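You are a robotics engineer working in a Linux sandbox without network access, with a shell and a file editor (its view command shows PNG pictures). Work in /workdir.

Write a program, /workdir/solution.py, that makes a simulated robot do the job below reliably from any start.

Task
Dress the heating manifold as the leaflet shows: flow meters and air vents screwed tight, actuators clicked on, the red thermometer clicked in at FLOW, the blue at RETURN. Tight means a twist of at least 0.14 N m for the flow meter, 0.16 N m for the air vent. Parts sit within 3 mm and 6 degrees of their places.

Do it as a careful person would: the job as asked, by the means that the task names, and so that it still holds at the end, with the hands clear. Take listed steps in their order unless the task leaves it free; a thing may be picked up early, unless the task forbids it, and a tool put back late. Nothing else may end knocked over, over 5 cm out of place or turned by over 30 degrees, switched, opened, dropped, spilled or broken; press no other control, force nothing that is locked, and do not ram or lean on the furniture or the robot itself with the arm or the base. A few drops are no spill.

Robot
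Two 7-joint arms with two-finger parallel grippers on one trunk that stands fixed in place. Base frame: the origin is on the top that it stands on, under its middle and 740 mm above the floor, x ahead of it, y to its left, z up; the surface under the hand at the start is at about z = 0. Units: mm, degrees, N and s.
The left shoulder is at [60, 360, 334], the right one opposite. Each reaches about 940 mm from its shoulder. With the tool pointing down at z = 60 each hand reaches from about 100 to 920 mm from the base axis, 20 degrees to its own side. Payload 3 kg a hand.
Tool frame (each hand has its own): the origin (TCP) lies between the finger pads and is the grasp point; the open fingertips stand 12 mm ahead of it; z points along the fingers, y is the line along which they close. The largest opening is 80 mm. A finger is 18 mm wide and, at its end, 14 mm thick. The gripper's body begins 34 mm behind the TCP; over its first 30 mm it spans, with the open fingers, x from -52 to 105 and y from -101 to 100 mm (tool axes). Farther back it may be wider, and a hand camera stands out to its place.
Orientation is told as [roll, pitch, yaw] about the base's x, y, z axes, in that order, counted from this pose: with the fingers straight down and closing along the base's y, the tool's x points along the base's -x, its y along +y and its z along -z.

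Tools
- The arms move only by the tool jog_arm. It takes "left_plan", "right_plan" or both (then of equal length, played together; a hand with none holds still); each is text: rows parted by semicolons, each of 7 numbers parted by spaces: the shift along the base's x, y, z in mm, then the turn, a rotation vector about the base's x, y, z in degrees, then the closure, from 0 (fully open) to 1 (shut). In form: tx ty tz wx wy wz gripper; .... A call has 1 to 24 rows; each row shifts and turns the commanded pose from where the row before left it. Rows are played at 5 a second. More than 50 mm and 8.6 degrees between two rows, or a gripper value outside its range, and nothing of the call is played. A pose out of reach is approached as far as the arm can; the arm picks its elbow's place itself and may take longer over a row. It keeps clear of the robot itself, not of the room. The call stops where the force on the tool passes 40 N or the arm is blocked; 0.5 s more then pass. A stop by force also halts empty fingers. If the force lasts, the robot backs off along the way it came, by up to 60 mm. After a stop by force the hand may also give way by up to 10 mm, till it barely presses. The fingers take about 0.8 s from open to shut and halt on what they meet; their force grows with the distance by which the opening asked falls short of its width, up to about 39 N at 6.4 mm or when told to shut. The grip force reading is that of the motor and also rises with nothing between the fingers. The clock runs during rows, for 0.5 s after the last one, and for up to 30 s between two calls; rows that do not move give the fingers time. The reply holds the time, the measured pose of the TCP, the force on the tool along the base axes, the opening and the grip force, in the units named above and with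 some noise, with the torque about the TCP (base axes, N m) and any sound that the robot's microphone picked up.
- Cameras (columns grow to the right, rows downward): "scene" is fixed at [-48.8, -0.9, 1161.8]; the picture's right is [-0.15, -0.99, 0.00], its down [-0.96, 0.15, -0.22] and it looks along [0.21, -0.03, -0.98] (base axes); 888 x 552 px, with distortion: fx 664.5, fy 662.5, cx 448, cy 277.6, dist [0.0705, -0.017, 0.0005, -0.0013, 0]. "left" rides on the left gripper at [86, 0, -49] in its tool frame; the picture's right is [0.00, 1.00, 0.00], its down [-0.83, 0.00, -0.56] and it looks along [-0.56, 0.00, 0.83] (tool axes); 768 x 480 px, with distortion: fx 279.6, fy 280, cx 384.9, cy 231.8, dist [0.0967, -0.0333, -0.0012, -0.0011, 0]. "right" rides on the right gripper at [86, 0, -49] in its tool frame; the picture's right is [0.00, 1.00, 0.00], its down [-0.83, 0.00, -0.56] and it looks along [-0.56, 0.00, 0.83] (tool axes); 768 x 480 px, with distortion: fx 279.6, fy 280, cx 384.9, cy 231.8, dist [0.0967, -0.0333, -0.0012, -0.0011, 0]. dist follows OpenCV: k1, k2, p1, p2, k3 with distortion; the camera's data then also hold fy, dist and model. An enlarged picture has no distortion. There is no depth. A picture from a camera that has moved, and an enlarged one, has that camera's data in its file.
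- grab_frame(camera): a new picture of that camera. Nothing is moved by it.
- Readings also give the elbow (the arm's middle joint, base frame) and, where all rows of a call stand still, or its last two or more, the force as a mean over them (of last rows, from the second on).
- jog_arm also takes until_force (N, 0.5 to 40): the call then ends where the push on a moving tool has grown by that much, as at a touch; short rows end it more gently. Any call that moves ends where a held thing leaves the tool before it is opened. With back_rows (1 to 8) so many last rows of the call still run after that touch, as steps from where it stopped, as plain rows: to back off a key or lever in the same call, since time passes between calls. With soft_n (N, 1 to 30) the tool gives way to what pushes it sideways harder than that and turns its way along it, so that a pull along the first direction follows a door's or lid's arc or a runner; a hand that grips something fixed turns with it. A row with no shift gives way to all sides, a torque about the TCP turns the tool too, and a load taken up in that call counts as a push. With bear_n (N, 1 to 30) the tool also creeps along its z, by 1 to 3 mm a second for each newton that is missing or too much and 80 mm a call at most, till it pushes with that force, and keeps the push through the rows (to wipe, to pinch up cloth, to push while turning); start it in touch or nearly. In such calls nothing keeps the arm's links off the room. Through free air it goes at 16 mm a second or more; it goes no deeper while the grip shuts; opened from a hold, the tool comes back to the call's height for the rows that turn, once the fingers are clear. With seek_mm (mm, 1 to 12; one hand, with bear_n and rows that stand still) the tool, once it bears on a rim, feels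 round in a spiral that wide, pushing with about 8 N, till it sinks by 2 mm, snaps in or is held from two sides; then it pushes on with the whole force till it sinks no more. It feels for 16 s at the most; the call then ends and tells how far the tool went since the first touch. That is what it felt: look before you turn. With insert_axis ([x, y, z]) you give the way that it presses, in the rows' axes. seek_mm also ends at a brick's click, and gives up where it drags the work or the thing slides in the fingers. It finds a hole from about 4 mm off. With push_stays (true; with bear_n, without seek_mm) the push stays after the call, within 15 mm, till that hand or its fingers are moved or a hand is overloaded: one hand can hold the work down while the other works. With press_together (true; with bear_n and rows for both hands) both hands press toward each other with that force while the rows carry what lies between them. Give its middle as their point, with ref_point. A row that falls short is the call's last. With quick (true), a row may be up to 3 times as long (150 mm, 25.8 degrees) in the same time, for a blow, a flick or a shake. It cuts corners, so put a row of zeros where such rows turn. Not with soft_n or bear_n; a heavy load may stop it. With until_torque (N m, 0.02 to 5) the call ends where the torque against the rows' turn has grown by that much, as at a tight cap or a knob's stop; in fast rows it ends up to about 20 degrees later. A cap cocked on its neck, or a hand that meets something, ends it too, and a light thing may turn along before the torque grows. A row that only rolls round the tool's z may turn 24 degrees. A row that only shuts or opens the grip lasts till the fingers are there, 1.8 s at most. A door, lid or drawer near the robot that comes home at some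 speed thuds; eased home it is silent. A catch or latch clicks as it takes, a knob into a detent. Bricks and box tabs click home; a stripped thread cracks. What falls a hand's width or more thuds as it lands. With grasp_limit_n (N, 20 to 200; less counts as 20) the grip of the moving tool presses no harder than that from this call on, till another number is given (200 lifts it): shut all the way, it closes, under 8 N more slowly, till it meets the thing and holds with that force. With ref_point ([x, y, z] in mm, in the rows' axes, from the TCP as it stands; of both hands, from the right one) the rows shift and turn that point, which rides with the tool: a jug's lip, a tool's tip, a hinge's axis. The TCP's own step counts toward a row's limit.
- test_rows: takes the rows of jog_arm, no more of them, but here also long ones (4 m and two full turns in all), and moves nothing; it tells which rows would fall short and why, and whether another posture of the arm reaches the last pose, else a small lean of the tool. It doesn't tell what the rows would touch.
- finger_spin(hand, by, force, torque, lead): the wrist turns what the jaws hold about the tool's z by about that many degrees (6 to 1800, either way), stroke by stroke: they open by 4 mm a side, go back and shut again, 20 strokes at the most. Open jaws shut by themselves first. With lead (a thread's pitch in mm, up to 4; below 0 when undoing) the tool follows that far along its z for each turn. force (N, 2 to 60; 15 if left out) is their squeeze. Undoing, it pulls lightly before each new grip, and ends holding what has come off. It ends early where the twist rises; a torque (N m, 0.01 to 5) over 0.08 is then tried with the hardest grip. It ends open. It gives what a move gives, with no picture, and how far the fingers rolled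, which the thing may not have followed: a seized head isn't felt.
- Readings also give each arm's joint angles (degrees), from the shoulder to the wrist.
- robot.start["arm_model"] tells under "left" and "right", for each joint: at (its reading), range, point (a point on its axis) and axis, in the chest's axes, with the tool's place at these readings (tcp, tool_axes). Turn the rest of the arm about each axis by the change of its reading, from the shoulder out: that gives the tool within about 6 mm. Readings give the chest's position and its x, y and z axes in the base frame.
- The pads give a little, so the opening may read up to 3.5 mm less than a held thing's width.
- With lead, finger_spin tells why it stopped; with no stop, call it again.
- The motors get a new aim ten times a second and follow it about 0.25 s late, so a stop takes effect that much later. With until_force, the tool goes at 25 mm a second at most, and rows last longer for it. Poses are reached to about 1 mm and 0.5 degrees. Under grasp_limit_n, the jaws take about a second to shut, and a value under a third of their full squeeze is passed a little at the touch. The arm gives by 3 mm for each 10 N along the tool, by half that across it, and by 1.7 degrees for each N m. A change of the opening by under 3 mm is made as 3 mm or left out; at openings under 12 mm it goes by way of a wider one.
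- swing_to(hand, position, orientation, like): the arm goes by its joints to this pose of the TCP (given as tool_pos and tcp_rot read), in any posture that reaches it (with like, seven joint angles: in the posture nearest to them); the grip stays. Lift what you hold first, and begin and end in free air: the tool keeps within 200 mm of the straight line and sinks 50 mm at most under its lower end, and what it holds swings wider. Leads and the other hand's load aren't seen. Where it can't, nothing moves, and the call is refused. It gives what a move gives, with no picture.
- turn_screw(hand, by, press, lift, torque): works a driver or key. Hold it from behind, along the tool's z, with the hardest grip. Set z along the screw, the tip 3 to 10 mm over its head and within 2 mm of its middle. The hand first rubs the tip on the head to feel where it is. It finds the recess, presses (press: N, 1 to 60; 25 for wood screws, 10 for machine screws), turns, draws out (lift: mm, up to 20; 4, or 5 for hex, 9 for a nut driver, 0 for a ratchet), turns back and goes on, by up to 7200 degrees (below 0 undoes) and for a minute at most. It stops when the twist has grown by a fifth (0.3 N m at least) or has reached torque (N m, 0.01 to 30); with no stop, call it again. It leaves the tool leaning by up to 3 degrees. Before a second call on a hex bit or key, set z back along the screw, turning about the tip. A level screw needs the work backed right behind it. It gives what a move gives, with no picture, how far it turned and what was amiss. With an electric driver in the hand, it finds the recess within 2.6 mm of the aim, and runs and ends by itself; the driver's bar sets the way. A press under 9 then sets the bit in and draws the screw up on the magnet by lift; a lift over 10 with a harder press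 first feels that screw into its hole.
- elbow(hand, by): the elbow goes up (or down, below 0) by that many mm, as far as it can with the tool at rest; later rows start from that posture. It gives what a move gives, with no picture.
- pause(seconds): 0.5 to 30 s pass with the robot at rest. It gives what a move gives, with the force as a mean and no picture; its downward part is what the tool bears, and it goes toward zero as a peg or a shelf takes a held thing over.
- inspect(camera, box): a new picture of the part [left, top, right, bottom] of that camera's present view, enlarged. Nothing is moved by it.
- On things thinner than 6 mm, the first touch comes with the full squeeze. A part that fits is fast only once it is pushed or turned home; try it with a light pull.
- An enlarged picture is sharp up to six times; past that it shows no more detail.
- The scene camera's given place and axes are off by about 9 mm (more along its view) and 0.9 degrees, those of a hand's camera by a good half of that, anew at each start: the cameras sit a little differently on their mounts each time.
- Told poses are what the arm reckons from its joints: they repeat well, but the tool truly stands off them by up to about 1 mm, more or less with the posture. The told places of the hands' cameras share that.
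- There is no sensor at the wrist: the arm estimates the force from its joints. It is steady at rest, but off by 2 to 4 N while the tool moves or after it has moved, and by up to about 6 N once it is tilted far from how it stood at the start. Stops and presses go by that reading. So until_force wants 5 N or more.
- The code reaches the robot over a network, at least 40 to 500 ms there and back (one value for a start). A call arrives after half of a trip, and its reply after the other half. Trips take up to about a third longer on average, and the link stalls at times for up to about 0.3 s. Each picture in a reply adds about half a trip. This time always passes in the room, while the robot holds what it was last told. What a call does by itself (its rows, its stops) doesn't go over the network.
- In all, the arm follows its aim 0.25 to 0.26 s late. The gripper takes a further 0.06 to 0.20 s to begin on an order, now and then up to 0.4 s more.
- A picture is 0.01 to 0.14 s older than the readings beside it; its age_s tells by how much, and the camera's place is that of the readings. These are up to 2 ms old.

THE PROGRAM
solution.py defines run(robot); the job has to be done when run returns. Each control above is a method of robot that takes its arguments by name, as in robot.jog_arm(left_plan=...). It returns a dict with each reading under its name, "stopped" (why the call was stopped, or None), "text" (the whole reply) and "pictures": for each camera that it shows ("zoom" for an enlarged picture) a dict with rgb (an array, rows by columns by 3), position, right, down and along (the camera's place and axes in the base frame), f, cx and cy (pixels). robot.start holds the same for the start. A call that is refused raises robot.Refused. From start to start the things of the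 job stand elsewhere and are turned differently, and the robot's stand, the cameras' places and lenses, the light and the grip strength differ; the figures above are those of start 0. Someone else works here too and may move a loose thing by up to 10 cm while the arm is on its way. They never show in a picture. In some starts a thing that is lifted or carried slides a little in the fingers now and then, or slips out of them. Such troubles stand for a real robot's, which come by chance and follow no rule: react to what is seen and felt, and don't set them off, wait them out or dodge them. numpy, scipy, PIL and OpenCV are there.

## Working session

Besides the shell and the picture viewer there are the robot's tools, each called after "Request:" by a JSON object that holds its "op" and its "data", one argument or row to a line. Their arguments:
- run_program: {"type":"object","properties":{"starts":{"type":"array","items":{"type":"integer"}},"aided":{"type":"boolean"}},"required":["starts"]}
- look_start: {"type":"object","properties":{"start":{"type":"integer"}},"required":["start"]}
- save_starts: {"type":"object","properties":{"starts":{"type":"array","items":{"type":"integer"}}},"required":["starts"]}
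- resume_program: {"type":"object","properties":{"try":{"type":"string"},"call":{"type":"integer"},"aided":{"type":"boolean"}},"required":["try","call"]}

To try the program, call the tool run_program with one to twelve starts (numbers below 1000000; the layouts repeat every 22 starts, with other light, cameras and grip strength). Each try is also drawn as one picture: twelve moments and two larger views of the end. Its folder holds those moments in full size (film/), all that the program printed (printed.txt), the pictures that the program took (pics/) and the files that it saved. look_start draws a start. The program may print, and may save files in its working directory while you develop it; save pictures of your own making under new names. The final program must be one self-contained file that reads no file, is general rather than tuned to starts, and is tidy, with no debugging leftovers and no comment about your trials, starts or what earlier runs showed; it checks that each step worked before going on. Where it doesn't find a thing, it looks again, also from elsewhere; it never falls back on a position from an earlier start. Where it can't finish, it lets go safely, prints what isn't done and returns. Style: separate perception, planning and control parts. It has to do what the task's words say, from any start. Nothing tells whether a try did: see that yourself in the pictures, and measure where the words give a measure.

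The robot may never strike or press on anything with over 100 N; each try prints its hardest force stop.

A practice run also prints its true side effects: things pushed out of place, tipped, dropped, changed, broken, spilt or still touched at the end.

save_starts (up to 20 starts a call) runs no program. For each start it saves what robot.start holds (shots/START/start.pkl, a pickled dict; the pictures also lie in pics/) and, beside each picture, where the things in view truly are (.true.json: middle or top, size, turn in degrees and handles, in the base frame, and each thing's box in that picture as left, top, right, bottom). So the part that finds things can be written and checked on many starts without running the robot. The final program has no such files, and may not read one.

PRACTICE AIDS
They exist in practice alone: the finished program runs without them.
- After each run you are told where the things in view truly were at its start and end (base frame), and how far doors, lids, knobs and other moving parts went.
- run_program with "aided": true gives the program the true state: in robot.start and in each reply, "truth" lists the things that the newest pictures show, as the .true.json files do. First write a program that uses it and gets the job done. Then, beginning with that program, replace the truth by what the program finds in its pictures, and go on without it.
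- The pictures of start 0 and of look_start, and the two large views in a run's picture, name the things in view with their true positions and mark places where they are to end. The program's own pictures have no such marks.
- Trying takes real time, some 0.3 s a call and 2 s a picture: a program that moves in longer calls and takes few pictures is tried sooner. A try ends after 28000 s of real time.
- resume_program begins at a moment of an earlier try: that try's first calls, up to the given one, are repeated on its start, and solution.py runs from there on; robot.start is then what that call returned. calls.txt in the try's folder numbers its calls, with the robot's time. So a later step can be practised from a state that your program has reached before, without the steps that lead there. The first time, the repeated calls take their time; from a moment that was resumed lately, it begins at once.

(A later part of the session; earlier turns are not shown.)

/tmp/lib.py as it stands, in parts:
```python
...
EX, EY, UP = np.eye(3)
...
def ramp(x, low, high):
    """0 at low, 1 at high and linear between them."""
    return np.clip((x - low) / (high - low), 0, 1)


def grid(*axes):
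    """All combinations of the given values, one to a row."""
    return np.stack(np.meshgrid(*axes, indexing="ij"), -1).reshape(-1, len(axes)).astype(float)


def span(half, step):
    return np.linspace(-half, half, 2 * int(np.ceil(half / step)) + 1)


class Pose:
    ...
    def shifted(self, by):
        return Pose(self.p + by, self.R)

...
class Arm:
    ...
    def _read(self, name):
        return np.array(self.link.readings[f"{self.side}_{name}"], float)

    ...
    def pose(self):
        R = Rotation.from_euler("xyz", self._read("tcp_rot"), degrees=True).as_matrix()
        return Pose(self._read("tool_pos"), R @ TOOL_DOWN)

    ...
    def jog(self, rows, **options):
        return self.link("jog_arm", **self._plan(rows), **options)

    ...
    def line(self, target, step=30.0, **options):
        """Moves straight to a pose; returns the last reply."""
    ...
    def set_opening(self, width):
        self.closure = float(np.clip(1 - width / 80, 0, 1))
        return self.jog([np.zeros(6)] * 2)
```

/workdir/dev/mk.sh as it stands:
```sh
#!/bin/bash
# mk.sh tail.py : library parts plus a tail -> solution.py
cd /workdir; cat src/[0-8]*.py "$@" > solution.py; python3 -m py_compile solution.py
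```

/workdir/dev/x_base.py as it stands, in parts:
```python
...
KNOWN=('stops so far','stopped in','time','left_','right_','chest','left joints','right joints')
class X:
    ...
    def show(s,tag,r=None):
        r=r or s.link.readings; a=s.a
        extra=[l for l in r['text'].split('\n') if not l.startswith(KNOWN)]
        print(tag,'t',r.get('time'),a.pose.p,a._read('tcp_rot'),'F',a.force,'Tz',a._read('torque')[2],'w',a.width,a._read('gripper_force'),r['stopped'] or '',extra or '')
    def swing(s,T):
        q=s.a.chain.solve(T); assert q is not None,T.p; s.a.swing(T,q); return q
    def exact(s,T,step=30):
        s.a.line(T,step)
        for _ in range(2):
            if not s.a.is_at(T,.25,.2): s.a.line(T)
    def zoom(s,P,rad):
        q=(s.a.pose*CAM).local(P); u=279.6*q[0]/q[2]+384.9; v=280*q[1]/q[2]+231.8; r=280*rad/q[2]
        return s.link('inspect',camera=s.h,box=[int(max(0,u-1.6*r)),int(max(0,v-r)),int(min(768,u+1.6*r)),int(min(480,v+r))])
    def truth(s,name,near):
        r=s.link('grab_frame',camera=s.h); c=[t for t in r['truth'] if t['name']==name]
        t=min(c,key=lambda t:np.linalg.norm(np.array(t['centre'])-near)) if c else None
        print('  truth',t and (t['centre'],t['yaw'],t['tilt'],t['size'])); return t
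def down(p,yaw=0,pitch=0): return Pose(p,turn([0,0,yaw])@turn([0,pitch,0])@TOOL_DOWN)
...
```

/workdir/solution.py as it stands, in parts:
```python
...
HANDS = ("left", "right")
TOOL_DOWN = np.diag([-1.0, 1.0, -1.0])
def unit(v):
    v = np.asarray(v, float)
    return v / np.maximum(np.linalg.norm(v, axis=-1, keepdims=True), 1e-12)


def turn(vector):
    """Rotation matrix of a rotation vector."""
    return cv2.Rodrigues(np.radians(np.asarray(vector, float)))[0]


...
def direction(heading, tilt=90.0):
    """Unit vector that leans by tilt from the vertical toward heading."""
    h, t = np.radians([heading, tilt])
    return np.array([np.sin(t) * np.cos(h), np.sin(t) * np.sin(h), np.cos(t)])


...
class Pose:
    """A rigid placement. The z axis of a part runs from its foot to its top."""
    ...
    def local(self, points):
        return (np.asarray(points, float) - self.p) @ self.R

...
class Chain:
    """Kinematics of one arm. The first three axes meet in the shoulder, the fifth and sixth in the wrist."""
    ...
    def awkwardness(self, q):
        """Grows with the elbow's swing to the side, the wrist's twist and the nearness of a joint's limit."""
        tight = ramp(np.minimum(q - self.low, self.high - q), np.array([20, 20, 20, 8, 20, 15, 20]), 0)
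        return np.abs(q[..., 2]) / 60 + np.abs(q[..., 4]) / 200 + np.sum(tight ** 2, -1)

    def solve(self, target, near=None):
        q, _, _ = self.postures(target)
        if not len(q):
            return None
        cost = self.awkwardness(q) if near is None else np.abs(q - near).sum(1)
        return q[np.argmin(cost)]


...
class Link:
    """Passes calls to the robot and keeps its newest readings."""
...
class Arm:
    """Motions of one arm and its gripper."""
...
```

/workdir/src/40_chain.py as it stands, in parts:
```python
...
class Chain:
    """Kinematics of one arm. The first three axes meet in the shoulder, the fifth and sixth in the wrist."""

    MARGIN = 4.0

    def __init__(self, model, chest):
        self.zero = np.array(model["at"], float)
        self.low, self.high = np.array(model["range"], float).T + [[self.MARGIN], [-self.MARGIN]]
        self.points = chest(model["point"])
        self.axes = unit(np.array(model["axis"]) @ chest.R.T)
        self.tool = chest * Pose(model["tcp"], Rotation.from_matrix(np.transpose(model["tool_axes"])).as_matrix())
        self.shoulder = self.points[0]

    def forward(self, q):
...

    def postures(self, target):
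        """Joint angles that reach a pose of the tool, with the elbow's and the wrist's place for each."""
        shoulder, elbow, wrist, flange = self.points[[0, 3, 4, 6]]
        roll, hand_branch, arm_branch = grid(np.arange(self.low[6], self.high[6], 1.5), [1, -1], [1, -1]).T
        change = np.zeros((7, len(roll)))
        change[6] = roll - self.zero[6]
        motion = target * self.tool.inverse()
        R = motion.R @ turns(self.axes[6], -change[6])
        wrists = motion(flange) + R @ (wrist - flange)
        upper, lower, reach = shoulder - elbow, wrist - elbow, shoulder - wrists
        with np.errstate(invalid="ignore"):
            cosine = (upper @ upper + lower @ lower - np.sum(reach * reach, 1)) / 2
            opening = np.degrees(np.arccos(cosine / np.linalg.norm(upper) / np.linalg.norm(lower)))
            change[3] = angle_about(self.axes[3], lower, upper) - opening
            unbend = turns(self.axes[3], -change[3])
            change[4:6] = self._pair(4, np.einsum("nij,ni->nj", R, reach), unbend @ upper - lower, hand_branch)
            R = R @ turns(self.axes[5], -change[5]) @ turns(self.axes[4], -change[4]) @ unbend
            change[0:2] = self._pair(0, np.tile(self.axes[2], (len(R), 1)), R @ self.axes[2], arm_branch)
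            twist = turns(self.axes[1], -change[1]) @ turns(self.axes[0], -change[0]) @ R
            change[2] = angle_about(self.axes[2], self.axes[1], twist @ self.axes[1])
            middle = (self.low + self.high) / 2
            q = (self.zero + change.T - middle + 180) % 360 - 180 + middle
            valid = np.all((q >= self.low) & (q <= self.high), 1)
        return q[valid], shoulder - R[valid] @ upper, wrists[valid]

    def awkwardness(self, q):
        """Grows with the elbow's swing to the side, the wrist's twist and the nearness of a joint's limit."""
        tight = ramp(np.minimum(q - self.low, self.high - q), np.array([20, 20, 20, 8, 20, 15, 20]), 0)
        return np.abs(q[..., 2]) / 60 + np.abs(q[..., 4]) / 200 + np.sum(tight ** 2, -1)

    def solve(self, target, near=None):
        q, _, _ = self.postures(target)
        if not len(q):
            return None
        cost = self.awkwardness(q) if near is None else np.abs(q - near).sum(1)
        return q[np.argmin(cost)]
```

```bash
cd /workdir && cat > dev/t_x.py <<'E'
def run(robot):
    x=X(robot,'right'); a=x.a; Z=np.zeros(6)
    def st(tag,r,n=30):
        T=[]
        for i in range(n): x.link('pause',seconds=.5); T.append(a._read('torque')[2])
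        t=x.link('grab_frame',camera=x.h)['truth']; t=[(q['yaw'],q['centre'][2]) for q in t if q['name']=='flow meter' and q['centre'][2]>50]
        print(tag,'z %.1f yaw %.1f'%(a.pose.p[2],a._read('tcp_rot')[2]),'T %.3f sd %.2f'%(np.mean(T),np.std(T)),a.width,a._read('gripper_force'),t,(r['stopped'] or '')[:90],[l for l in r['text'].split('\n') if not l.startswith(KNOWN)])
    a.closure=1-34/80
    for dz in (0,-19):
        a.set_opening(34); a.jog([[0,0,0,0,0,20]]*3+[Z]*3); st('back',a.jog([[0,0,dz,0,0,-2],Z,Z]))
        a.set_opening(0); st('grip',a.jog([Z]*3))
        for d in (1,1,2,5,20,20):
            st(' turn',a.jog([[0,0,0,0,0,-d/4]]*4+[Z]*3))
    a.set_opening(34); st('open',a.jog([Z]*3))
E
dev/mk.sh dev/x_base.py dev/t_x.py
```

```text
(no output)
```

Request:
{"op": "resume_program", "data": {
  "try": "013_start0",
  "call": 38,
  "aided": true
}}

```text
start 0: the program ran to its end; ended at 713 s after 551 calls; force stops 0; side effects: none; picture: runs/015_start0/film.png
truly, at the start (base frame, mm): locking collar middle [149.0, 119.0, 8.0], turned 125.0 degrees; adapter ring middle [254.0, -422.0, 6.0], turned 124.0 degrees; locking collar middle [90.0, 160.0, 8.0], turned -8.0 degrees; adapter ring middle [172.0, -166.0, 6.0], turned -134.0 degrees; locking collar middle [213.0, 142.0, 8.0], turned -172.0 degrees; adapter ring middle [585.0, -314.0, 6.0], turned 143.0 degrees; locking collar middle [177.0, 25.0, 8.0], turned -61.0 degrees; adapter ring middle [294.0, -322.0, 6.0], turned -150.0 degrees; flow meter middle [353.0, 126.0, 11.0], turned 136.0 degrees; valve actuator middle [368.0, -325.0, 27.0], turned -66.0 degrees; flow meter middle [213.0, 209.0, 11.0], turned -69.0 degrees; valve actuator middle [377.0,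 -410.0, 21.0], turned -35.0 degrees; flow meter middle [454.0, 182.0, 11.0], turned 139.0 degrees; valve actuator middle [478.0, -328.0, 21.0], turned -125.0 degrees; flow meter middle [328.0, 299.0, 11.0], turned -170.0 degrees; valve actuator middle [515.0, -504.0, 21.0], turned -98.0 degrees
truly, at the end (base frame, mm): locking collar middle [149.0, 119.0, 8.0], turned 125.0 degrees; adapter ring middle [254.0, -422.0, 6.0], turned 124.0 degrees; locking collar middle [90.0, 160.0, 8.0], turned -8.0 degrees; adapter ring middle [172.0, -166.0, 6.0], turned -134.0 degrees; locking collar middle [213.0, 142.0, 8.0], turned -172.0 degrees; locking collar middle [177.0, 25.0, 8.0], turned -61.0 degrees; adapter ring middle [294.0, -322.0, 6.0], turned -150.0 degrees; flow meter middle [353.0, 126.0, 11.0], turned 136.0 degrees; valve actuator middle [368.0, -325.0, 27.0], turned -66.0 degrees; flow meter middle [213.0, 209.0, 11.0], turned -69.0 degrees; flow meter middle [375.0, -15.0, 94.0], turned 147.0 degrees; flow meter middle [319.0, 299.0, 11.0], turned 144.0 degrees; red thermometer middle [465.0, -43.0, 22.0], turned -90.0 degrees; blue thermometer middle [465.0, 33.0, 22.0], turned -90.0 degrees; leaflet middle [619.0, -59.0, 133.0], turned -90.0 degrees
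back z 109.4 yaw 129.7 T 0.071 sd 0.01 34.4 0.1 [(154.0, 94.0)]  []
grip z 109.5 yaw 129.7 T 0.108 sd 0.01 15.4 38.5 [(154.0, 94.0)]  []
 turn z 109.5 yaw 128.7 T 0.145 sd 0.03 15.4 39.3 [(153.0, 94.0)]  []
 turn z 109.5 yaw 127.7 T 0.184 sd 0.03 15.4 39.1 [(153.0, 94.0)]  []
 turn z 109.5 yaw 125.6 T 0.252 sd 0.03 15.4 38.9 [(151.0, 94.0)]  []
 turn z 109.5 yaw 120.7 T 0.245 sd 0.03 15.4 38.7 [(147.0, 94.0)]  []
 turn z 109.5 yaw 100.4 T 0.318 sd 0.03 15.3 38.8 [(147.0, 94.0)]  []
 turn z 109.5 yaw 80.6 T 0.373 sd 0.02 15.4 38.9 [(147.0, 94.0)]  []
back z 90.7 yaw 138.6 T 0.403 sd 0.01 34.4 0.0 [(147.0, 94.0)]  []
grip z 90.9 yaw 138.6 T 0.309 sd 0.01 23.1 38.5 [(147.0, 94.0)]  []
 turn z 90.9 yaw 137.8 T 0.470 sd 0.03 23.1 39.1 [(147.0, 94.0)]  []
 turn z 90.9 yaw 136.7 T 0.479 sd 0.03 22.9 39.6 [(147.0, 94.0)]  []
 turn z 90.9 yaw 134.2 T 0.117 sd 0.06 22.9 39.2 [(147.0, 94.0)]  []
 turn z 90.8 yaw 129.7 T 0.198 sd 0.03 22.8 39.1 [(147.0, 94.0)]  []
 turn z 90.7 yaw 109.7 T 0.360 sd 0.02 23.1 38.8 [(146.0, 94.0)]  []
 turn z 90.6 yaw 89.7 T 0.481 sd 0.03 22.9 39.2 [(147.0, 94.0)]  []
open z 90.6 yaw 89.7 T 0.368 sd 0.01 34.0 0.0 [(147.0, 94.0)]  []
```

```bash
cd /workdir && cat > dev/t_x.py <<'E'
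def run(robot):
    x=X(robot,'right'); a=x.a; Z=np.zeros(6)
    def st(tag,r):
        t=x.link('grab_frame',camera=x.h)['truth']; t=[(q['yaw'],q['centre'][2]) for q in t if q['name']=='flow meter' and q['centre'][2]>50]
        print(tag,r['time'],'z %.1f yaw %.1f'%(a.pose.p[2],a._read('tcp_rot')[2]),a.width,t,(r['stopped'] or '')[:90],[l for l in r['text'].split('\n') if not l.startswith(KNOWN+('stopped',))])
    for f,by in ((15,300),(3,60),(3,60),(5,60),(8,60),(12,60),(20,60),(30,60),(60,60),(3,-20),(5,-20),(8,-20),(12,-20),(20,-20),(30,-20),(60,-20)):
        st('f%d'%f,x.link('finger_spin',hand=x.h,by=by,force=f))
E
dev/mk.sh dev/x_base.py dev/t_x.py
```

```text
(no output)
```

Request:
{"op": "resume_program", "data": {
  "try": "013_start0",
  "call": 37,
  "aided": true
}}

```text
start 0: the program ran to its end; ended at 345 s after 32 calls; force stops 0; side effects: none; picture: runs/016_start0/film.png
truly, at the start (base frame, mm): locking collar middle [149.0, 119.0, 8.0], turned 125.0 degrees; adapter ring middle [254.0, -422.0, 6.0], turned 124.0 degrees; locking collar middle [90.0, 160.0, 8.0], turned -8.0 degrees; adapter ring middle [172.0, -166.0, 6.0], turned -134.0 degrees; locking collar middle [213.0, 142.0, 8.0], turned -172.0 degrees; adapter ring middle [585.0, -314.0, 6.0], turned 143.0 degrees; locking collar middle [177.0, 25.0, 8.0], turned -61.0 degrees; adapter ring middle [294.0, -322.0, 6.0], turned -150.0 degrees; flow meter middle [353.0, 126.0, 11.0], turned 136.0 degrees; valve actuator middle [368.0, -325.0, 27.0], turned -66.0 degrees; flow meter middle [213.0, 209.0, 11.0], turned -69.0 degrees; valve actuator middle [377.0, -410.0, 21.0], turned -35.0 degrees; flow meter middle [454.0, 182.0, 11.0], turned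 139.0 degrees; valve actuator middle [478.0, -328.0, 21.0], turned -125.0 degrees; flow meter middle [328.0, 299.0, 11.0], turned -170.0 degrees; valve actuator middle [515.0, -504.0, 21.0], turned -98.0 degrees
truly, at the end (base frame, mm): locking collar middle [149.0, 119.0, 8.0], turned 125.0 degrees; adapter ring middle [254.0, -422.0, 6.0], turned 124.0 degrees; locking collar middle [90.0, 160.0, 8.0], turned -8.0 degrees; adapter ring middle [172.0, -166.0, 6.0], turned -134.0 degrees; locking collar middle [213.0, 142.0, 8.0], turned -172.0 degrees; locking collar middle [177.0, 25.0, 8.0], turned -61.0 degrees; adapter ring middle [294.0, -322.0, 6.0], turned -150.0 degrees; flow meter middle [353.0, 126.0, 11.0], turned 136.0 degrees; valve actuator middle [368.0, -325.0, 27.0], turned -66.0 degrees; flow meter middle [213.0, 209.0, 11.0], turned -69.0 degrees; valve actuator middle [377.0, -410.0, 21.0], turned -35.0 degrees; flow meter middle [375.0, -15.0, 94.0], turned 172.0 degrees; flow meter middle [319.0, 299.0, 11.0], turned 144.0 degrees; red thermometer middle [465.0, -43.0, 22.0], turned -90.0 degrees; blue thermometer middle [465.0, 33.0, 22.0], turned -90.0 degrees; leaflet middle [619.0, -59.0, 133.0], turned -90.0 degrees
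f15 127.9 z 109.6 yaw 119.7 25.6 [(-154.0, 95.0)]  ['fingers rolled: 300.0', 'strokes: 4']
f3 134.1 z 110.2 yaw 59.6 25.6 [(159.0, 94.0)]  ['fingers rolled: 60.0', 'strokes: 1']
f3 140.8 z 110.3 yaw -0.1 25.6 [(159.0, 94.0)]  ['fingers rolled: 60.0', 'strokes: 1']
f5 166.9 z 111.3 yaw 1.5 25.6 [(159.0, 94.0)]  ['fingers rolled: 60.0', 'strokes: 4']
f8 193.9 z 110.9 yaw 2.4 25.6 [(159.0, 94.0)]  ['fingers rolled: 60.0', 'strokes: 4']
f12 220.8 z 110.7 yaw 2.7 25.5 [(155.0, 94.0)]  ['fingers rolled: 60.0', 'strokes: 4']
f20 246.4 z 110.6 yaw -30.7 25.3 [(150.0, 94.0)] it turns too hard, or the strokes slip, at about 0.33 N m ['fingers rolled: 36.0', 'strokes: 3']
f30 280.6 z 110.4 yaw -12.9 25.3 [(147.0, 94.0)]  ['fingers rolled: 60.0', 'strokes: 4']
f60 292.6 z 110.3 yaw -13.2 25.3 [(152.0, 94.0)] it turns too hard, or the strokes slip, at about 0.34 N m ['fingers rolled: 1.0', 'strokes: 2']
f3 298.4 z 110.2 yaw 6.7 25.6 [(152.0, 94.0)]  ['fingers rolled: -20.0', 'strokes: 1']
f5 303.9 z 110.3 yaw 26.6 25.6 [(152.0, 94.0)]  ['fingers rolled: -20.0', 'strokes: 1']
f8 315.7 z 110.3 yaw 45.0 25.6 [(152.0, 94.0)]  ['fingers rolled: -20.0', 'strokes: 2']
f12 328.4 z 110.2 yaw 63.5 25.6 [(152.0, 94.0)]  ['fingers rolled: -20.0', 'strokes: 2']
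f20 333.7 z 110.1 yaw 83.5 25.6 [(152.0, 94.0)]  ['fingers rolled: -20.0', 'strokes: 1']
f30 339.2 z 110.0 yaw 103.7 25.6 [(152.0, 94.0)]  ['fingers rolled: -20.0', 'strokes: 1']
f60 345.1 z 110.0 yaw 123.8 25.3 [(172.0, 94.0)]  ['fingers rolled: -20.0', 'strokes: 1']
```

```bash
cd /workdir && cat > dev/t_x.py <<'E'
Z=np.zeros(6)
def fetch(x,name,near,h,dia,yaw):
    a=x.a; a.set_opening(dia+16); x.swing(down([near[0],near[1],190],yaw)); t=x.truth(name,near); c=np.array(t['centre']); foot=c[2]-t['size'][2]/2
    G=down([c[0],c[1],round(foot)+h],yaw); x.exact(G); a.set_opening(0); x.show('grip '+name); a.line(G.shifted(UP*170)); x.zoom(a.pose.p-UP*10,35)
def bear(x,n,rows=6,**k):
    x.show('  bear%d'%n,x.a.jog([Z]*rows,bear_n=n,**k))
def leave(x,name,S,w):
    a=x.a; a.set_opening(w); x.zoom(a.pose.p-UP*15,45); a.line(a.pose.shifted(UP*90)); x.truth(name,S.p)
def run(robot):
    x=X(robot,'right'); a=x.a
    fetch(x,'locking collar',[177,25,8],20,34,60)
    S=down([375.8,-15.35,66.5+20],60); x.swing(S.shifted(UP*110)); x.exact(S.shifted(UP*62)); x.exact(S.shifted(UP*26)); x.show('nut')
    a.line(S.shifted(UP*5),3,until_force=8); x.show('down'); leave(x,'locking collar',S,44)
    fetch(x,'red thermometer',[465,-43,22],29,40,90)
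    S=down([375.8,53.65,86.1-18+29],90); x.swing(S.shifted(UP*110)); x.exact(S.shifted(UP*22)); x.zoom(S.p-UP*10,40); x.show('hover')
    for n in (5,10,15,25): bear(x,n,10)
    x.show('pull',a.jog([[0,0,1,0,0,0]]*9+[Z]*3)); x.show('back',a.jog([[0,0,-1,0,0,0]]*2+[Z]*3))
    leave(x,'red thermometer',S,52)
    fetch(x,'adapter ring',[294,-322,6],14,33,90)
    S=down([285.8,-165.35,66.5+14],90); x.swing(S.shifted(UP*110)); x.exact(S.shifted(UP*22)); x.zoom(S.p-UP*10,40); x.show('hover')
    for n in (5,10,15,25): bear(x,n,10)
    leave(x,'adapter ring',S,44)
    fetch(x,'valve actuator',[368,-325,27],38,41,90)
    S=down([285.8,-165.35,66.5+38],90); x.swing(S.shifted(UP*110)); x.exact(S.shifted(UP*22)); x.zoom(S.p-UP*20,45); x.show('hover')
    for n in (5,10,15,20,28): bear(x,n,10)
    x.show('pull',a.jog([[0,0,1,0,0,0]]*10+[Z]*3)); x.show('back',a.jog([[0,0,-1,0,0,0]]*2+[Z]*3))
    leave(x,'valve actuator',S,52)
    fetch(x,'air vent',[490,-200,27],37,32,90)
    S=down([375.8,-230.35,66.5+37],60); x.swing(S.shifted(UP*110)); x.exact(S.shifted(UP*16)); x.zoom(S.p-UP*20,45); x.show('hover')
    bear(x,8,12)
    for k in range(5):
        x.show(' spin',x.link('finger_spin',hand=x.h,by=240,force=15,lead=1.5)); x.truth('air vent',S.p)
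    a.set_opening(0); a.jog([[0,0,0,0,0,-10]]*6); leave(x,'air vent',S,44)
E
dev/mk.sh dev/x_base.py dev/t_x.py
```

```text
(no output)
```

Request:
{"op": "resume_program", "data": {
  "try": "013_start0",
  "call": 44,
  "aided": true
}}

```text
start 0: the program crashed; ended at 239 s after 46 calls; force stops 5, the hardest at 47 N; side effects: none; picture: runs/017_start0/film.png
truly, at the start (base frame, mm): locking collar middle [149.0, 119.0, 8.0], turned 125.0 degrees; adapter ring middle [254.0, -422.0, 6.0], turned 124.0 degrees; locking collar middle [90.0, 160.0, 8.0], turned -8.0 degrees; adapter ring middle [172.0, -166.0, 6.0], turned -134.0 degrees; locking collar middle [213.0, 142.0, 8.0], turned -172.0 degrees; adapter ring middle [585.0, -314.0, 6.0], turned 143.0 degrees; locking collar middle [177.0, 25.0, 8.0], turned -61.0 degrees; adapter ring middle [294.0, -322.0, 6.0], turned -150.0 degrees; flow meter middle [353.0, 126.0, 11.0], turned 136.0 degrees; valve actuator middle [368.0, -325.0, 27.0], turned -66.0 degrees; flow meter middle [213.0, 209.0, 11.0], turned -69.0 degrees; valve actuator middle [377.0, -410.0, 21.0], turned -35.0 degrees; flow meter middle [454.0, 182.0, 11.0], turned 139.0 degrees; valve actuator middle [478.0, -328.0, 21.0], turned -125.0 degrees; flow meter middle [328.0, 299.0, 11.0], turned -170.0 degrees; valve actuator middle [515.0, -504.0, 21.0], turned -98.0 degrees
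truly, at the end (base frame, mm): locking collar middle [149.0, 119.0, 8.0], turned 125.0 degrees; locking collar middle [90.0, 160.0, 8.0], turned -8.0 degrees; adapter ring middle [172.0, -166.0, 6.0], turned -134.0 degrees; locking collar middle [213.0, 142.0, 8.0], turned -172.0 degrees; locking collar middle [375.0, -16.0, 74.0], turned -60.0 degrees; adapter ring middle [294.0, -322.0, 6.0], turned -150.0 degrees; flow meter middle [355.0, 126.0, 11.0], turned 87.0 degrees; valve actuator middle [368.0, -325.0, 27.0], turned -66.0 degrees; flow meter middle [213.0, 209.0, 11.0], turned -69.0 degrees; valve actuator middle [377.0, -410.0, 21.0], turned -35.0 degrees; flow meter middle [375.0, -15.0, 94.0], turned 149.0 degrees; flow meter middle [319.0, 299.0, 11.0], turned 144.0 degrees; red thermometer middle [700.0, 1148.0, 20.0], turned 94.0 degrees; blue thermometer middle [465.0, 33.0, 22.0], turned -90.0 degrees; leaflet middle [621.0, -59.0, 133.0], turned -90.0 degrees
  truth ([177.0, 25.0, 8.0], -61.0, 0, [34.0, 34.0, 16.0])
grip locking collar t 189.2 [175.3  27.9  25.6] [-0.2 -0.5 59.9] F [ 1.  -1.2 -0.2] Tz 0.22 w 32.5 38.7  
nut t 199.2 [376.3 -15.6 112.2] [ 0.2 -0.2 60. ] F [ 0.9 -0.1  1.6] Tz 0.26 w 32.5 39.1  
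down t 201.4 [375.8 -14.   93.1] [-0.1 -0.1 60.1] F [2.4 5.1 4.7] Tz 0.2 w 32.5 38.8  
  truth ([375.0, -16.0, 74.0], -61.0, 0, [34.0, 34.0, 16.0])
  truth ([465.0, -43.0, 22.0], -90.0, 0, [40.0, 40.0, 32.0])
grip red thermometer t 212.9 [464.8 -41.7  45.6] [ 1.9 -0.8 91.1] F [-1.8 -0.4  0.2] Tz 0.17 w 38.1 38.6  
hover t 219.4 [376.5  55.1 123.5] [-0.3 -0.1 90.2] F [-3.3  7.4 30.9] Tz 0.09 w 38.2 39.2  
  bear5 t 222.0 [375.2  50.4 123.6] [ 0.5  0.7 90. ] F [1.1 0.9 3.8] Tz 0.08 w 38.2 38.6  
  bear10 t 224.6 [375.3  50.5 123.6] [ 0.3  0.7 89.9] F [-0.7 -2.  12.3] Tz 0.09 w 38.2 39.3  
  bear15 t 227.2 [375.4  50.9 123.6] [ 0.3  0.7 89.9] F [-0.2 -1.8 14.9] Tz 0.08 w 38.1 38.2  
  bear25 t 229.7 [375.3  52.6 123.9] [ 0.3  0.5 90. ] F [-3.7 -0.5 24.4] Tz 0.08 w 38.2 38.8  
pull t 232.7 [375.   51.3 123.7] [ 0.3  0.5 90.1] F [1.9 3.1 8. ] Tz 0.11 w 38.2 39.4  
back t 234.2 [375.1  51.3 123.7] [ 0.4  0.5 90.2] F [ 0.   2.4 10.5] Tz 0.11 w 38.2 38.9  
  truth ([714.0, 966.0, 20.0], -86.0, 90, [40.0, 40.0, 32.0])
Traceback (most recent call last):
  File "solution.py", line 417, in run
    fetch(x,'adapter ring',[294,-322,6],14,33,90)
    ~~~~~^^^^^^^^^^^^^^^^^^^^^^^^^^^^^^^^^^^^^^^^
  File "solution.py", line 401, in fetch
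    a=x.a; a.set_opening(dia+16); x.swing(down([near[0],near[1],190],yaw)); t=x.truth(name,near); c=np.array(t['centre']); foot=c[2]-t['size'][2]/2
                                  ~~~~~~~^^^^^^^^^^^^^^^^^^^^^^^^^^^^^^^^^
  File "solution.py", line 375, in swing
    q=s.a.chain.solve(T); assert q is not None,T.p; s.a.swing(T,q); return q
                                 ^^^^^^^^^^^^^
AssertionError: [ 294. -322.  190.]
```

```bash
cd /workdir && head -c 3200 runs/017_start0/printed.txt
```

```text
  truth ([177.0, 25.0, 8.0], -61.0, 0, [34.0, 34.0, 16.0])
grip locking collar t 189.2 [175.3  27.9  25.6] [-0.2 -0.5 59.9] F [ 1.  -1.2 -0.2] Tz 0.22 w 32.5 38.7  
nut t 199.2 [376.3 -15.6 112.2] [ 0.2 -0.2 60. ] F [ 0.9 -0.1  1.6] Tz 0.26 w 32.5 39.1  
down t 201.4 [375.8 -14.   93.1] [-0.1 -0.1 60.1] F [2.4 5.1 4.7] Tz 0.2 w 32.5 38.8  
  truth ([375.0, -16.0, 74.0], -61.0, 0, [34.0, 34.0, 16.0])
  truth ([465.0, -43.0, 22.0], -90.0, 0, [40.0, 40.0, 32.0])
grip red thermometer t 212.9 [464.8 -41.7  45.6] [ 1.9 -0.8 91.1] F [-1.8 -0.4  0.2] Tz 0.17 w 38.1 38.6  
hover t 219.4 [376.5  55.1 123.5] [-0.3 -0.1 90.2] F [-3.3  7.4 30.9] Tz 0.09 w 38.2 39.2  
  bear5 t 222.0 [375.2  50.4 123.6] [ 0.5  0.7 90. ] F [1.1 0.9 3.8] Tz 0.08 w 38.2 38.6  
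  bear10 t 224.6 [375.3  50.5 123.6] [ 0.3  0.7 89.9] F [-0.7 -2.  12.3] Tz 0.09 w 38.2 39.3  
  bear15 t 227.2 [375.4  50.9 123.6] [ 0.3  0.7 89.9] F [-0.2 -1.8 14.9] Tz 0.08 w 38.1 38.2  
  bear25 t 229.7 [375.3  52.6 123.9] [ 0.3  0.5 90. ] F [-3.7 -0.5 24.4] Tz 0.08 w 38.2 38.8  
pull t 232.7 [375.   51.3 123.7] [ 0.3  0.5 90.1] F [1.9 3.1 8. ] Tz 0.11 w 38.2 39.4  
back t 234.2 [375.1  51.3 123.7] [ 0.4  0.5 90.2] F [ 0.   2.4 10.5] Tz 0.11 w 38.2 38.9  
  truth ([714.0, 966.0, 20.0], -86.0, 90, [40.0, 40.0, 32.0])
Traceback (most recent call last):
  File "solution.py", line 417, in run
    fetch(x,'adapter ring',[294,-322,6],14,33,90)
    ~~~~~^^^^^^^^^^^^^^^^^^^^^^^^^^^^^^^^^^^^^^^^
  File "solution.py", line 401, in fetch
    a=x.a; a.set_opening(dia+16); x.swing(down([near[0],near[1],190],yaw)); t=x.truth(name,near); c=np.array(t['centre']); foot=c[2]-t['size'][2]/2
                                  ~~~~~~~^^^^^^^^^^^^^^^^^^^^^^^^^^^^^^^^^
  File "solution.py", line 375, in swing
    q=s.a.chain.solve(T); assert q is not None,T.p; s.a.swing(T,q); return q
                                 ^^^^^^^^^^^^^
AssertionError: [ 294. -322.  190.]
```

```bash
cd /workdir && cat > /tmp/t.py <<'E'
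import json,glob
for n in range(40):
    T={}
    for f in glob.glob(f'shots/{n}/pics/*.true.json'):
        d=json.load(open(f))
        for t in (d if isinstance(d,list) else d.get('things',d)): T[(t['name'],tuple(t['centre']))]=t
    o=[(k[0][:4],[int(v) for v in k[1]],int(t['yaw'])) for k,t in T.items() if k[0][:4] in('leaf','red ','blue')]
    if n<22 or n in (22,23,24,25): print(n,*sorted(o,reverse=True), {k[0] for k in T}-{'leaflet','red thermometer','blue thermometer','air vent','flow meter','locking collar','adapter ring','valve actuator'} or '')
E
python3 /tmp/t.py; cat dev/fit0.py | head -70
```

```text
0 
1 
2 
3 ('red ', [465, 107, 22], -90) 
4 
5 
6 
7 
8 
9 
10 
11 
12 
13 
14 ('red ', [465, -93, 22], -90) 
15 
16 ('red ', [465, 7, 22], -90) 
17 ('red ', [465, -93, 22], -90) ('blue', [465, -17, 22], -90) 
18 
19 
20 
21 ('red ', [465, -93, 22], -90) 
22 
23 
24 
25 ('red ', [465, 107, 22], -90) 
import sys; sys.path.insert(0,'dev')
from meas import *
exec(open('src/00_head.py').read()); exec(open('src/10_shapes.py').read())
def match(p,P,T,reach):
    if not hasattr(p,'L'): p.L=cv2.GaussianBlur(np.log(p.rgb.astype('f4')+12)@np.array([[.2,.4,.1],[1,-1,0],[0,1,-1]],'f4').T,(0,0),1.2)
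    z=(P-p.c)@p.A[:,2]; uv=p.proj(P); t=unit(p.proj(P+.1*T)-uv); n=t[:,::-1]*[1,-1]; k=p.K[0,0]/z
    ok=(z>20)&(uv[:,0]>8)&(uv[:,0]<760)&(uv[:,1]>8)&(uv[:,1]<472)
    if ok.sum()<10: return None
    P,uv,n,t,k=P[ok],uv[ok],n[ok],t[ok],k[ok]
    m=int(np.ceil(reach*k.mean()/.5))+2; s=np.arange(-m,m+1)*.5; prof=0
    for a in (-.4,0,.4):
        q=(uv[:,None]+n[:,None]*s[:,None]+(t*k[:,None]*a)[:,None]).astype('f4'); prof=prof+cv2.remap(p.L,q[...,0],q[...,1],cv2.INTER_LINEAR,borderMode=cv2.BORDER_REPLICATE)/3
    g=np.linalg.norm(prof[:,2:]-prof[:,:-2],axis=2); s=s[1:-1]
    pk=(g[:,1:-1]>=g[:,2:])&(g[:,1:-1]>g[:,:-2]); sc=np.minimum(g[:,1:-1],.3)*pk*np.exp(-.5*(s[1:-1]/(reach*k[:,None]*.7))**2)
    i=sc.argmax(1)+1; r=np.arange(len(i)); a,b,c=g[r,i-1],g[r,i],g[r,i+1]
    off=s[i]+.25*(a-c)/np.minimum(a-2*b+c,-1e-9); good=sc.max(1)>.012
    return P[good],n[good],(uv+n*off[:,None])[good],k[good]
def fit(make,x0,pics,sig,reaches=(2,1.2,.7,.5,.4,.4),dcam=None):
    # make(x)-> list of (outline,pose); shape parameters handled by moving each sample with its nearest vertex
    x=np.array(x0,float); x0=x.copy()
    for reach in reaches:
        M=[]; bodies=make(x)
        if dcam is not None:
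            for p in pics: p.set(x[dcam])
        for bi,(o,pose) in enumerate(bodies):
            L=Lathe(o)
            for p in pics:
                uv=p.proj(pose.p)[0]
                if not(-300<uv[0]<1068 and -300<uv[1]<780): continue
                m=match(p,*L.edges(pose,p.c,1.),reach)
                if m is None or not len(m[0]): continue
                q=pose.local(m[0]); rh=np.c_[np.hypot(q[:,0],q[:,1]),q[:,2]]; phi=np.arctan2(q[:,1],q[:,0])
                t=np.clip(np.einsum('ijk,jk->ij',rh[:,None]-L.rh,L.step)/np.maximum(L.length**2,1e-9),0,1)
                j=np.linalg.norm(L.rh+t[...,None]*L.step-rh[:,None],axis=2).argmin(1); M.append((bi,p,j,t[np.arange(len(j)),j],phi,m))
        def res(x):
            b=make(x); o=[]
            if dcam is not None:
                for p in pics: p.set(x[dcam])
            for bi,p,j,t,phi,m in M:
                rh=np.array([c[:2] for c in b[bi][0]],float); rh=rh[j]+t[:,None]*(np.roll(rh,-1,0)-rh)[j]
                o.append(np.sum((p.proj(b[bi][1](Lathe._points(rh[:,0],rh[:,1],phi)))-m[2])*m[1],1)/m[3])
            return np.r_[np.concatenate(o),(x-x0)/sig*.2]
        r=least_squares(res,x,loss='cauchy',f_scale=reach/2.5,max_nfev=8); x=r.x
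    print('n',len(r.fun),'med',np.median(abs(r.fun)).round(3)); return x
def draw(p,bodies):
    im=(255*(p.rgb/255.)**.7).astype('u1')
    for o,pose in bodies:
        for u in p.proj(Lathe(o).edges(pose,p.c,1.)[0]):
            if abs(u).max()<2000: cv2.circle(im,(int(u[0]*16),int(u[1]*16)),16,(0,255,0),-1,cv2.LINE_AA,4)
    return im
```

```bash
cd /workdir && cat > dev/t_survey.py <<'E'
import pickle
CAM=Pose([86,0,-49],np.column_stack([[0,1,0],unit([-.827,0,-.562]),unit([-.562,0,.827])]))
def camera_pose(at,heading,off):
    R=turn([0,0,heading])@turn([0,34.2-off,0])@TOOL_DOWN
    return Pose(np.array(at,float)-R@CAM.p,R)
def run(robot):
    link=Link(robot); arms={h:Arm(link,h) for h in HANDS}; truth={}
    def note(r):
        for t in r.get('truth',[]): truth.setdefault((t['name'],tuple(t['centre'])),t)
    note(robot.start)
    def go(h,T):
        a=arms[h]; q=a.chain.solve(T)
        if q is None: print('no ik',h,T.p.round()); return False
        try: r=a.swing(T,q)
        except Trouble as e: print(h,T.p.round(),q.round(),e); return False
        link('pause',seconds=.5)
        if r['stopped']: print(h,T.p.round(),r['stopped'])
        return True
    def zoom(h,P,rad):
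        q=(arms[h].pose*CAM).local(P); u=279.6*q[0]/q[2]+384.9; v=280*q[1]/q[2]+231.8; r=280*rad/q[2]
        note(link('inspect',camera=h,box=[int(max(0,u-1.6*r)),int(max(0,v-r)),int(min(768,u+1.6*r)),int(min(480,v+r))]))
    park=lambda h: go(h,camera_pose([300,400 if h=='left' else -400,480],0,12))
    park('right'); M=None
    for h,s in (('left',1),('right',-1)):
        for at,hd,off in (([430,380,330],0,10),([260,330,330],0,0),([240,140,330],0,0),([430,100,330],0,10)) if s>0 else (([440,-470,330],0,10),([270,-450,330],0,0),([240,-180,330],0,0),([430,-220,330],0,10)):
            if go(h,camera_pose(at,hd,off)): note(link('grab_frame',camera=h))
        if M is None:
            note(link('inspect',camera=h,box=[200,230,568,480]))
            L=[t for t in truth.values() if t['name']=='leaflet'][0]; M=np.array([L['centre'][0]-333.2,L['centre'][1]+43.65,0]); print('leaflet',L['centre'],L['yaw'],L['size'])
        C=M+[45,-70,66]
        for hd,off in ((0,22),(-90*s,25),(-170*s,25)):
            at=C-250*direction(hd,180-off)
            if go(h,camera_pose(at,hd,off)): note(link('grab_frame',camera=h)); zoom(h,C,115 if hd!=-90*s else 150)
        park(h)
    note(link('grab_frame',camera='scene'))
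    pickle.dump(list(truth.values()),open('truth.pkl','wb'))
E
dev/mk.sh dev/t_survey.py; cat > /tmp/t.py <<'E'
exec(open('/workdir/solution.py').read())
np.set_printoptions(precision=0,suppress=True,linewidth=150)
st=pickle.load(open('shots/0/start.pkl','rb'))
for h,s in (('left',1),('right',-1)):
  c=Chain(st['arm_model'][h],Pose(st['chest position'],np.transpose(st['chest axes'])))
  V=list((([430,380,330],0,10),([260,330,330],0,0),([240,140,330],0,0),([430,100,330],0,10)) if s>0 else (([440,-470,330],0,10),([270,-450,330],0,0),([240,-180,330],0,0),([430,-220,330],0,10)))+[([300,400*s,480],0,12)]
  for my in (-65,135):
    C=np.array([286+45,my-70,66]); V+=[(C-250*direction(hd,180-off),hd,off) for hd,off in ((0,22),(-90*s,25),(-170*s,25))]
  for v in V:
    T=camera_pose(*v); q=c.solve(T); print(h,v[1:],T.p,q,q is not None and c.awkwardness(q).round(1))
E
python3 /tmp/t.py
```

```text
left (0, 10) [488. 380. 250.] [-84.  -1.  82. 129.  -0.  76.  -2.] 1.4
left (0, 0) [304. 330. 241.] [  4. -24.   0. 156.   3.  82.   4.] 0.0
left (0, 0) [284. 140. 241.] [ 34. -16.   0. 149.  19.  77.  24.] 0.1
left (0, 10) [488. 100. 250.] [ 23.  10.   5. 116.  10.  76.  23.] 0.1
left (0, 12) [361. 400. 402.] [ -5. -31.  -1. 136.  -2.  97.  -6.] 0.0
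left (0, 22) [ 311. -135.  232.] [ 58.  11.   2. 119.  12.  57.  53.] 0.1
left (-90, 25) [ 331. -106.  230.] [ 66.  10.  -5. 121.  -4.  58. -26.] 0.1
left (-170, 25) [ 359. -130.  230.] [  63.   10.   -2.  122.  -12.   45. -102.] 0.1
left (0, 22) [311.  65. 232.] [ 47. -15.  -1. 149.  11.  54.  40.] 0.1
left (-90, 25) [331.  94. 230.] [ 45. -17.   2. 152.  -7.  52. -38.] 0.1
left (-170, 25) [359.  70. 230.] [  44.  -16.    2.  154.  -12.   37. -115.] 0.1
right (0, 10) [ 498. -470.  250.] [ -7.   3.  -5. 125.  -5.  76. -10.] 0.1
right (0, 0) [ 314. -450.  241.] [-13. -20.  -1. 153.  -8.  81. -10.] 0.1
right (0, 0) [ 284. -180.  241.] [ 30. -19.  -2. 152.  16.  78.  22.] 0.1
right (0, 10) [ 488. -220.  250.] [ 18.   3.  -3. 125.   7.  75.  12.] 0.1
right (0, 12) [ 361. -400.  402.] [ -5. -31.  -1. 136.  -2.  97.  -6.] 0.0
right (0, 22) [ 311. -135.  232.] [ 40. -23.  -2. 157.   8.  56.  34.] 0.1
right (90, 25) [ 331. -164.  230.] [ 40. -26.  -1. 160. -10.  52. -44.] 0.1
right (170, 25) [ 359. -140.  230.] [  36.  -25.    2.  162.  -10.   36. -124.] 0.1
right (0, 22) [311.  65. 232.] [ 59.   2.  -2. 131.  13.  55.  48.] 0.1
right (90, 25) [331.  36. 230.] [115.   1. -58. 133.  -5.  55. -30.] 1.0
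right (170, 25) [359.  60. 230.] [  66.    1.  -10.  135.  -13.   41. -104.] 0.2
```

```bash
cd /workdir && python3 - <<'E'
s=open('src/40_chain.py').read()
s=s.replace('''    def postures(self, target):
        """Joint angles that reach a pose of the tool, with the elbow's and the wrist's place for each."""''','''    def _postures(self, target, rolls):
        """All postures that reach a pose of the tool with the last joint at one of the given angles."""''')
s=s.replace("grid(np.arange(self.low[6], self.high[6], 1.5), [1, -1], [1, -1]).T","grid(rolls, [1, -1], [1, -1]).T")
s=s.replace('''        wrists = motion(flange) + R @ (wrist - flange)
        upper, lower, reach = shoulder - elbow, wrist - elbow, shoulder - wrists
''','''        upper, lower, reach = shoulder - elbow, wrist - elbow, shoulder - motion(flange) - R @ (wrist - flange)
''')
s=s.replace('''            valid = np.all((q >= self.low) & (q <= self.high), 1)
        return q[valid], shoulder - R[valid] @ upper, wrists[valid]
''','''            return q[np.all((q >= self.low) & (q <= self.high), 1)]
''')
s=s[:s.index('    def awkwardness')]+'''    def awkwardness(self, q):
        """Grows with the elbow's swing to the side, the wrist's twist and the nearness of a joint's limit."""
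        tight = ramp(np.minimum(q - self.low, self.high - q), self.EASE, 0)
        swing = np.abs(q[..., 2]) * ramp(np.abs(q[..., 1]), -1, 10)
        return swing / 60 + np.abs(q[..., 4]) / 200 + np.sum(tight ** 2, -1)

    def solve(self, target, near=None):
        """The easiest posture for a pose of the tool, or the one nearest to a given posture; None if out of reach."""
        rolls = np.arange(self.low[6], self.high[6], 3) if near is None else near[6] + span(45, 3)
        for _ in range(2):
            found = self._postures(target, rolls)
            if not len(found):
                return None
            q = found[np.argmin(self.awkwardness(found) if near is None else np.sum((found - near) ** 2, 1))]
            rolls = q[6] + span(3, 0.125)
        return q


'''
s=s.replace("    MARGIN = 4.0\n","    MARGIN = 4.0\n    EASE = np.array([20, 20, 20, 8, 20, 15, 20])\n")
open('src/40_chain.py','w').write(s)
E
dev/mk.sh dev/t_survey.py; python3 /tmp/t.py | awk 'NR==1||NR==21||NR==22'
```

```text
left (0, 10) [488. 380. 250.] [-17.  -0.  14. 129.  -1.  76.  -2.] 0.0
right (90, 25) [331.  36. 230.] [ 59.   0.  -1. 133.  -6.  55. -29.] 0.0
right (170, 25) [359.  60. 230.] [  54.    1.    2.  135.  -13.   41. -104.] 0.1
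```

Request:
{"op": "run_program", "data": {
  "starts": [0,3,5],
  "aided": true
}}

```text
start 0: the program crashed; ended at 14 s after 15 calls; force stops 0; side effects: none; picture: runs/018_start0/film.png
truly, at the start (base frame, mm): locking collar middle [149.0, 119.0, 8.0], turned 125.0 degrees; adapter ring middle [254.0, -422.0, 6.0], turned 124.0 degrees; locking collar middle [90.0, 160.0, 8.0], turned -8.0 degrees; adapter ring middle [172.0, -166.0, 6.0], turned -134.0 degrees; locking collar middle [213.0, 142.0, 8.0], turned -172.0 degrees; adapter ring middle [585.0, -314.0, 6.0], turned 143.0 degrees; locking collar middle [177.0, 25.0, 8.0], turned -61.0 degrees; adapter ring middle [294.0, -322.0, 6.0], turned -150.0 degrees; flow meter middle [353.0, 126.0, 11.0], turned 136.0 degrees; valve actuator middle [368.0, -325.0, 27.0], turned -66.0 degrees; flow meter middle [213.0, 209.0, 11.0], turned -69.0 degrees; valve actuator middle [377.0, -410.0, 21.0], turned -35.0 degrees; flow meter middle [454.0, 182.0, 11.0], turned 139.0 degrees; valve actuator middle [478.0, -328.0, 21.0], turned -125.0 degrees; flow meter middle [328.0, 299.0, 11.0], turned -170.0 degrees; valve actuator middle [515.0, -504.0, 21.0], turned -98.0 degrees
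truly, at the end (base frame, mm): locking collar middle [149.0, 119.0, 8.0], turned 125.0 degrees; adapter ring middle [254.0, -422.0, 6.0], turned 124.0 degrees; locking collar middle [90.0, 160.0, 8.0], turned -8.0 degrees; adapter ring middle [172.0, -166.0, 6.0], turned -134.0 degrees; locking collar middle [213.0, 142.0, 8.0], turned -172.0 degrees; adapter ring middle [585.0, -314.0, 6.0], turned 143.0 degrees; locking collar middle [177.0, 25.0, 8.0], turned -61.0 degrees; adapter ring middle [294.0, -322.0, 6.0], turned -150.0 degrees; flow meter middle [353.0, 126.0, 11.0], turned 136.0 degrees; valve actuator middle [368.0, -325.0, 27.0], turned -66.0 degrees; flow meter middle [213.0, 209.0, 11.0], turned -69.0 degrees; valve actuator middle [377.0, -410.0, 21.0], turned -35.0 degrees; flow meter middle [454.0, 182.0, 11.0], turned 139.0 degrees; valve actuator middle [478.0, -328.0, 21.0], turned -125.0 degrees; flow meter middle [328.0, 299.0, 11.0], turned -170.0 degrees; valve actuator middle [515.0, -504.0, 21.0], turned -98.0 degrees
Traceback (most recent call last):
  File "solution.py", line 393, in run
    L=[t for t in truth.values() if t['name']=='leaflet'][0]; M=np.array([L['centre'][0]-333.2,L['centre'][1]+43.65,0]); print('leaflet',L['centre'],L['yaw'],L['size'])
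      ~~~~~~~~~~~~~~~~~~~~~~~~~~~~~~~~~~~~~~~~~~~~~~~~~~~^^^
IndexError: list index out of range

start 3: the program crashed; ended at 17 s after 15 calls; force stops 0; side effects: none; picture: runs/018_start3/film.png
truly, at the start (base frame, mm): locking collar middle [289.0, 329.0, 8.0], turned -180.0 degrees; locking collar middle [394.0, 364.0, 8.0], turned -179.0 degrees; adapter ring middle [89.0, -227.0, 6.0], turned 85.0 degrees; adapter ring middle [549.0, -263.0, 6.0], turned 72.0 degrees; locking collar middle [476.0, 386.0, 8.0], turned 14.0 degrees; adapter ring middle [104.0, 7.0, 6.0], turned 20.0 degrees; flow meter middle [351.0, 287.0, 28.0], turned -122.0 degrees; valve actuator middle [361.0, -185.0, 27.0], turned -114.0 degrees; flow meter middle [231.0, 361.0, 11.0], turned -114.0 degrees; valve actuator middle [329.0, -353.0, 21.0], turned 56.0 degrees; flow meter middle [447.0, 312.0, 28.0], turned -55.0 degrees; valve actuator middle [449.0, -216.0, 21.0], turned -90.0 degrees; flow meter middle [286.0, 379.0, 28.0], turned -85.0 degrees; valve actuator middle [442.0, -301.0, 21.0], turned 44.0 degrees; air vent middle [474.0, 0.0, 16.0], turned 45.0 degrees; red thermometer middle [465.0, 107.0, 22.0], turned -90.0 degrees
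truly, at the end (base frame, mm): locking collar middle [289.0, 329.0, 8.0], turned -180.0 degrees; adapter ring middle [210.0, 62.0, 6.0], turned 77.0 degrees; locking collar middle [394.0, 364.0, 8.0], turned -179.0 degrees; adapter ring middle [89.0, -227.0, 6.0], turned 85.0 degrees; locking collar middle [198.0, 137.0, 8.0], turned -4.0 degrees; adapter ring middle [549.0, -263.0, 6.0], turned 72.0 degrees; locking collar middle [476.0, 386.0, 8.0], turned 14.0 degrees; adapter ring middle [104.0, 7.0, 6.0], turned 20.0 degrees; flow meter middle [351.0, 287.0, 28.0], turned -122.0 degrees; valve actuator middle [361.0, -185.0, 27.0], turned -114.0 degrees; flow meter middle [231.0, 361.0, 11.0], turned -114.0 degrees; valve actuator middle [329.0, -353.0, 21.0], turned 56.0 degrees; flow meter middle [447.0, 312.0, 28.0], turned -55.0 degrees; valve actuator middle [449.0, -216.0, 21.0], turned -90.0 degrees; flow meter middle [286.0, 379.0, 28.0], turned -85.0 degrees; valve actuator middle [442.0, -301.0, 21.0], turned 44.0 degrees
Traceback (most recent call last):
  File "solution.py", line 393, in run
    L=[t for t in truth.values() if t['name']=='leaflet'][0]; M=np.array([L['centre'][0]-333.2,L['centre'][1]+43.65,0]); print('leaflet',L['centre'],L['yaw'],L['size'])
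      ~~~~~~~~~~~~~~~~~~~~~~~~~~~~~~~~~~~~~~~~~~~~~~~~~~~^^^
IndexError: list index out of range

start 5: the program crashed; ended at 16 s after 15 calls; force stops 0; side effects: none; picture: runs/018_start5/film.png
truly, at the start (base frame, mm): locking collar middle [77.0, 241.0, 8.0], turned 19.0 degrees; adapter ring middle [190.0, -63.0, 6.0], turned 35.0 degrees; locking collar middle [214.0, 336.0, 8.0], turned -160.0 degrees; adapter ring middle [213.0, -248.0, 6.0], turned 145.0 degrees; locking collar middle [561.0, 159.0, 8.0], turned -147.0 degrees; adapter ring middle [454.0, -496.0, 6.0], turned 129.0 degrees; locking collar middle [174.0, 107.0, 8.0], turned 153.0 degrees; flow meter middle [365.0, 119.0, 11.0], turned -28.0 degrees; valve actuator middle [236.0, -361.0, 21.0], turned 171.0 degrees; flow meter middle [363.0, 265.0, 11.0], turned 68.0 degrees; valve actuator middle [328.0, -356.0, 21.0], turned -165.0 degrees; flow meter middle [336.0, 192.0, 28.0], turned -56.0 degrees; valve actuator middle [411.0, -312.0, 27.0], turned -90.0 degrees; flow meter middle [547.0, 230.0, 11.0], turned 148.0 degrees; valve actuator middle [333.0, -519.0, 21.0], turned 109.0 degrees; air vent middle [487.0, -130.0, 27.0], turned -85.0 degrees
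truly, at the end (base frame, mm): locking collar middle [77.0, 241.0, 8.0], turned 19.0 degrees; adapter ring middle [190.0, -63.0, 6.0], turned 35.0 degrees; locking collar middle [214.0, 336.0, 8.0], turned -160.0 degrees; adapter ring middle [213.0, -248.0, 6.0], turned 145.0 degrees; locking collar middle [561.0, 159.0, 8.0], turned -147.0 degrees; adapter ring middle [454.0, -496.0, 6.0], turned 129.0 degrees; locking collar middle [174.0, 107.0, 8.0], turned 153.0 degrees; adapter ring middle [124.0, -491.0, 6.0], turned 126.0 degrees; flow meter middle [365.0, 119.0, 11.0], turned -28.0 degrees; valve actuator middle [236.0, -361.0, 21.0], turned 171.0 degrees; flow meter middle [363.0, 265.0, 11.0], turned 68.0 degrees; valve actuator middle [328.0, -356.0, 21.0], turned -165.0 degrees; flow meter middle [336.0, 192.0, 28.0], turned -56.0 degrees; valve actuator middle [411.0, -312.0, 27.0], turned -90.0 degrees; flow meter middle [547.0, 230.0, 11.0], turned 148.0 degrees; valve actuator middle [333.0, -519.0, 21.0], turned 109.0 degrees
Traceback (most recent call last):
  File "solution.py", line 393, in run
    L=[t for t in truth.values() if t['name']=='leaflet'][0]; M=np.array([L['centre'][0]-333.2,L['centre'][1]+43.65,0]); print('leaflet',L['centre'],L['yaw'],L['size'])
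      ~~~~~~~~~~~~~~~~~~~~~~~~~~~~~~~~~~~~~~~~~~~~~~~~~~~^^^
IndexError: list index out of range
```

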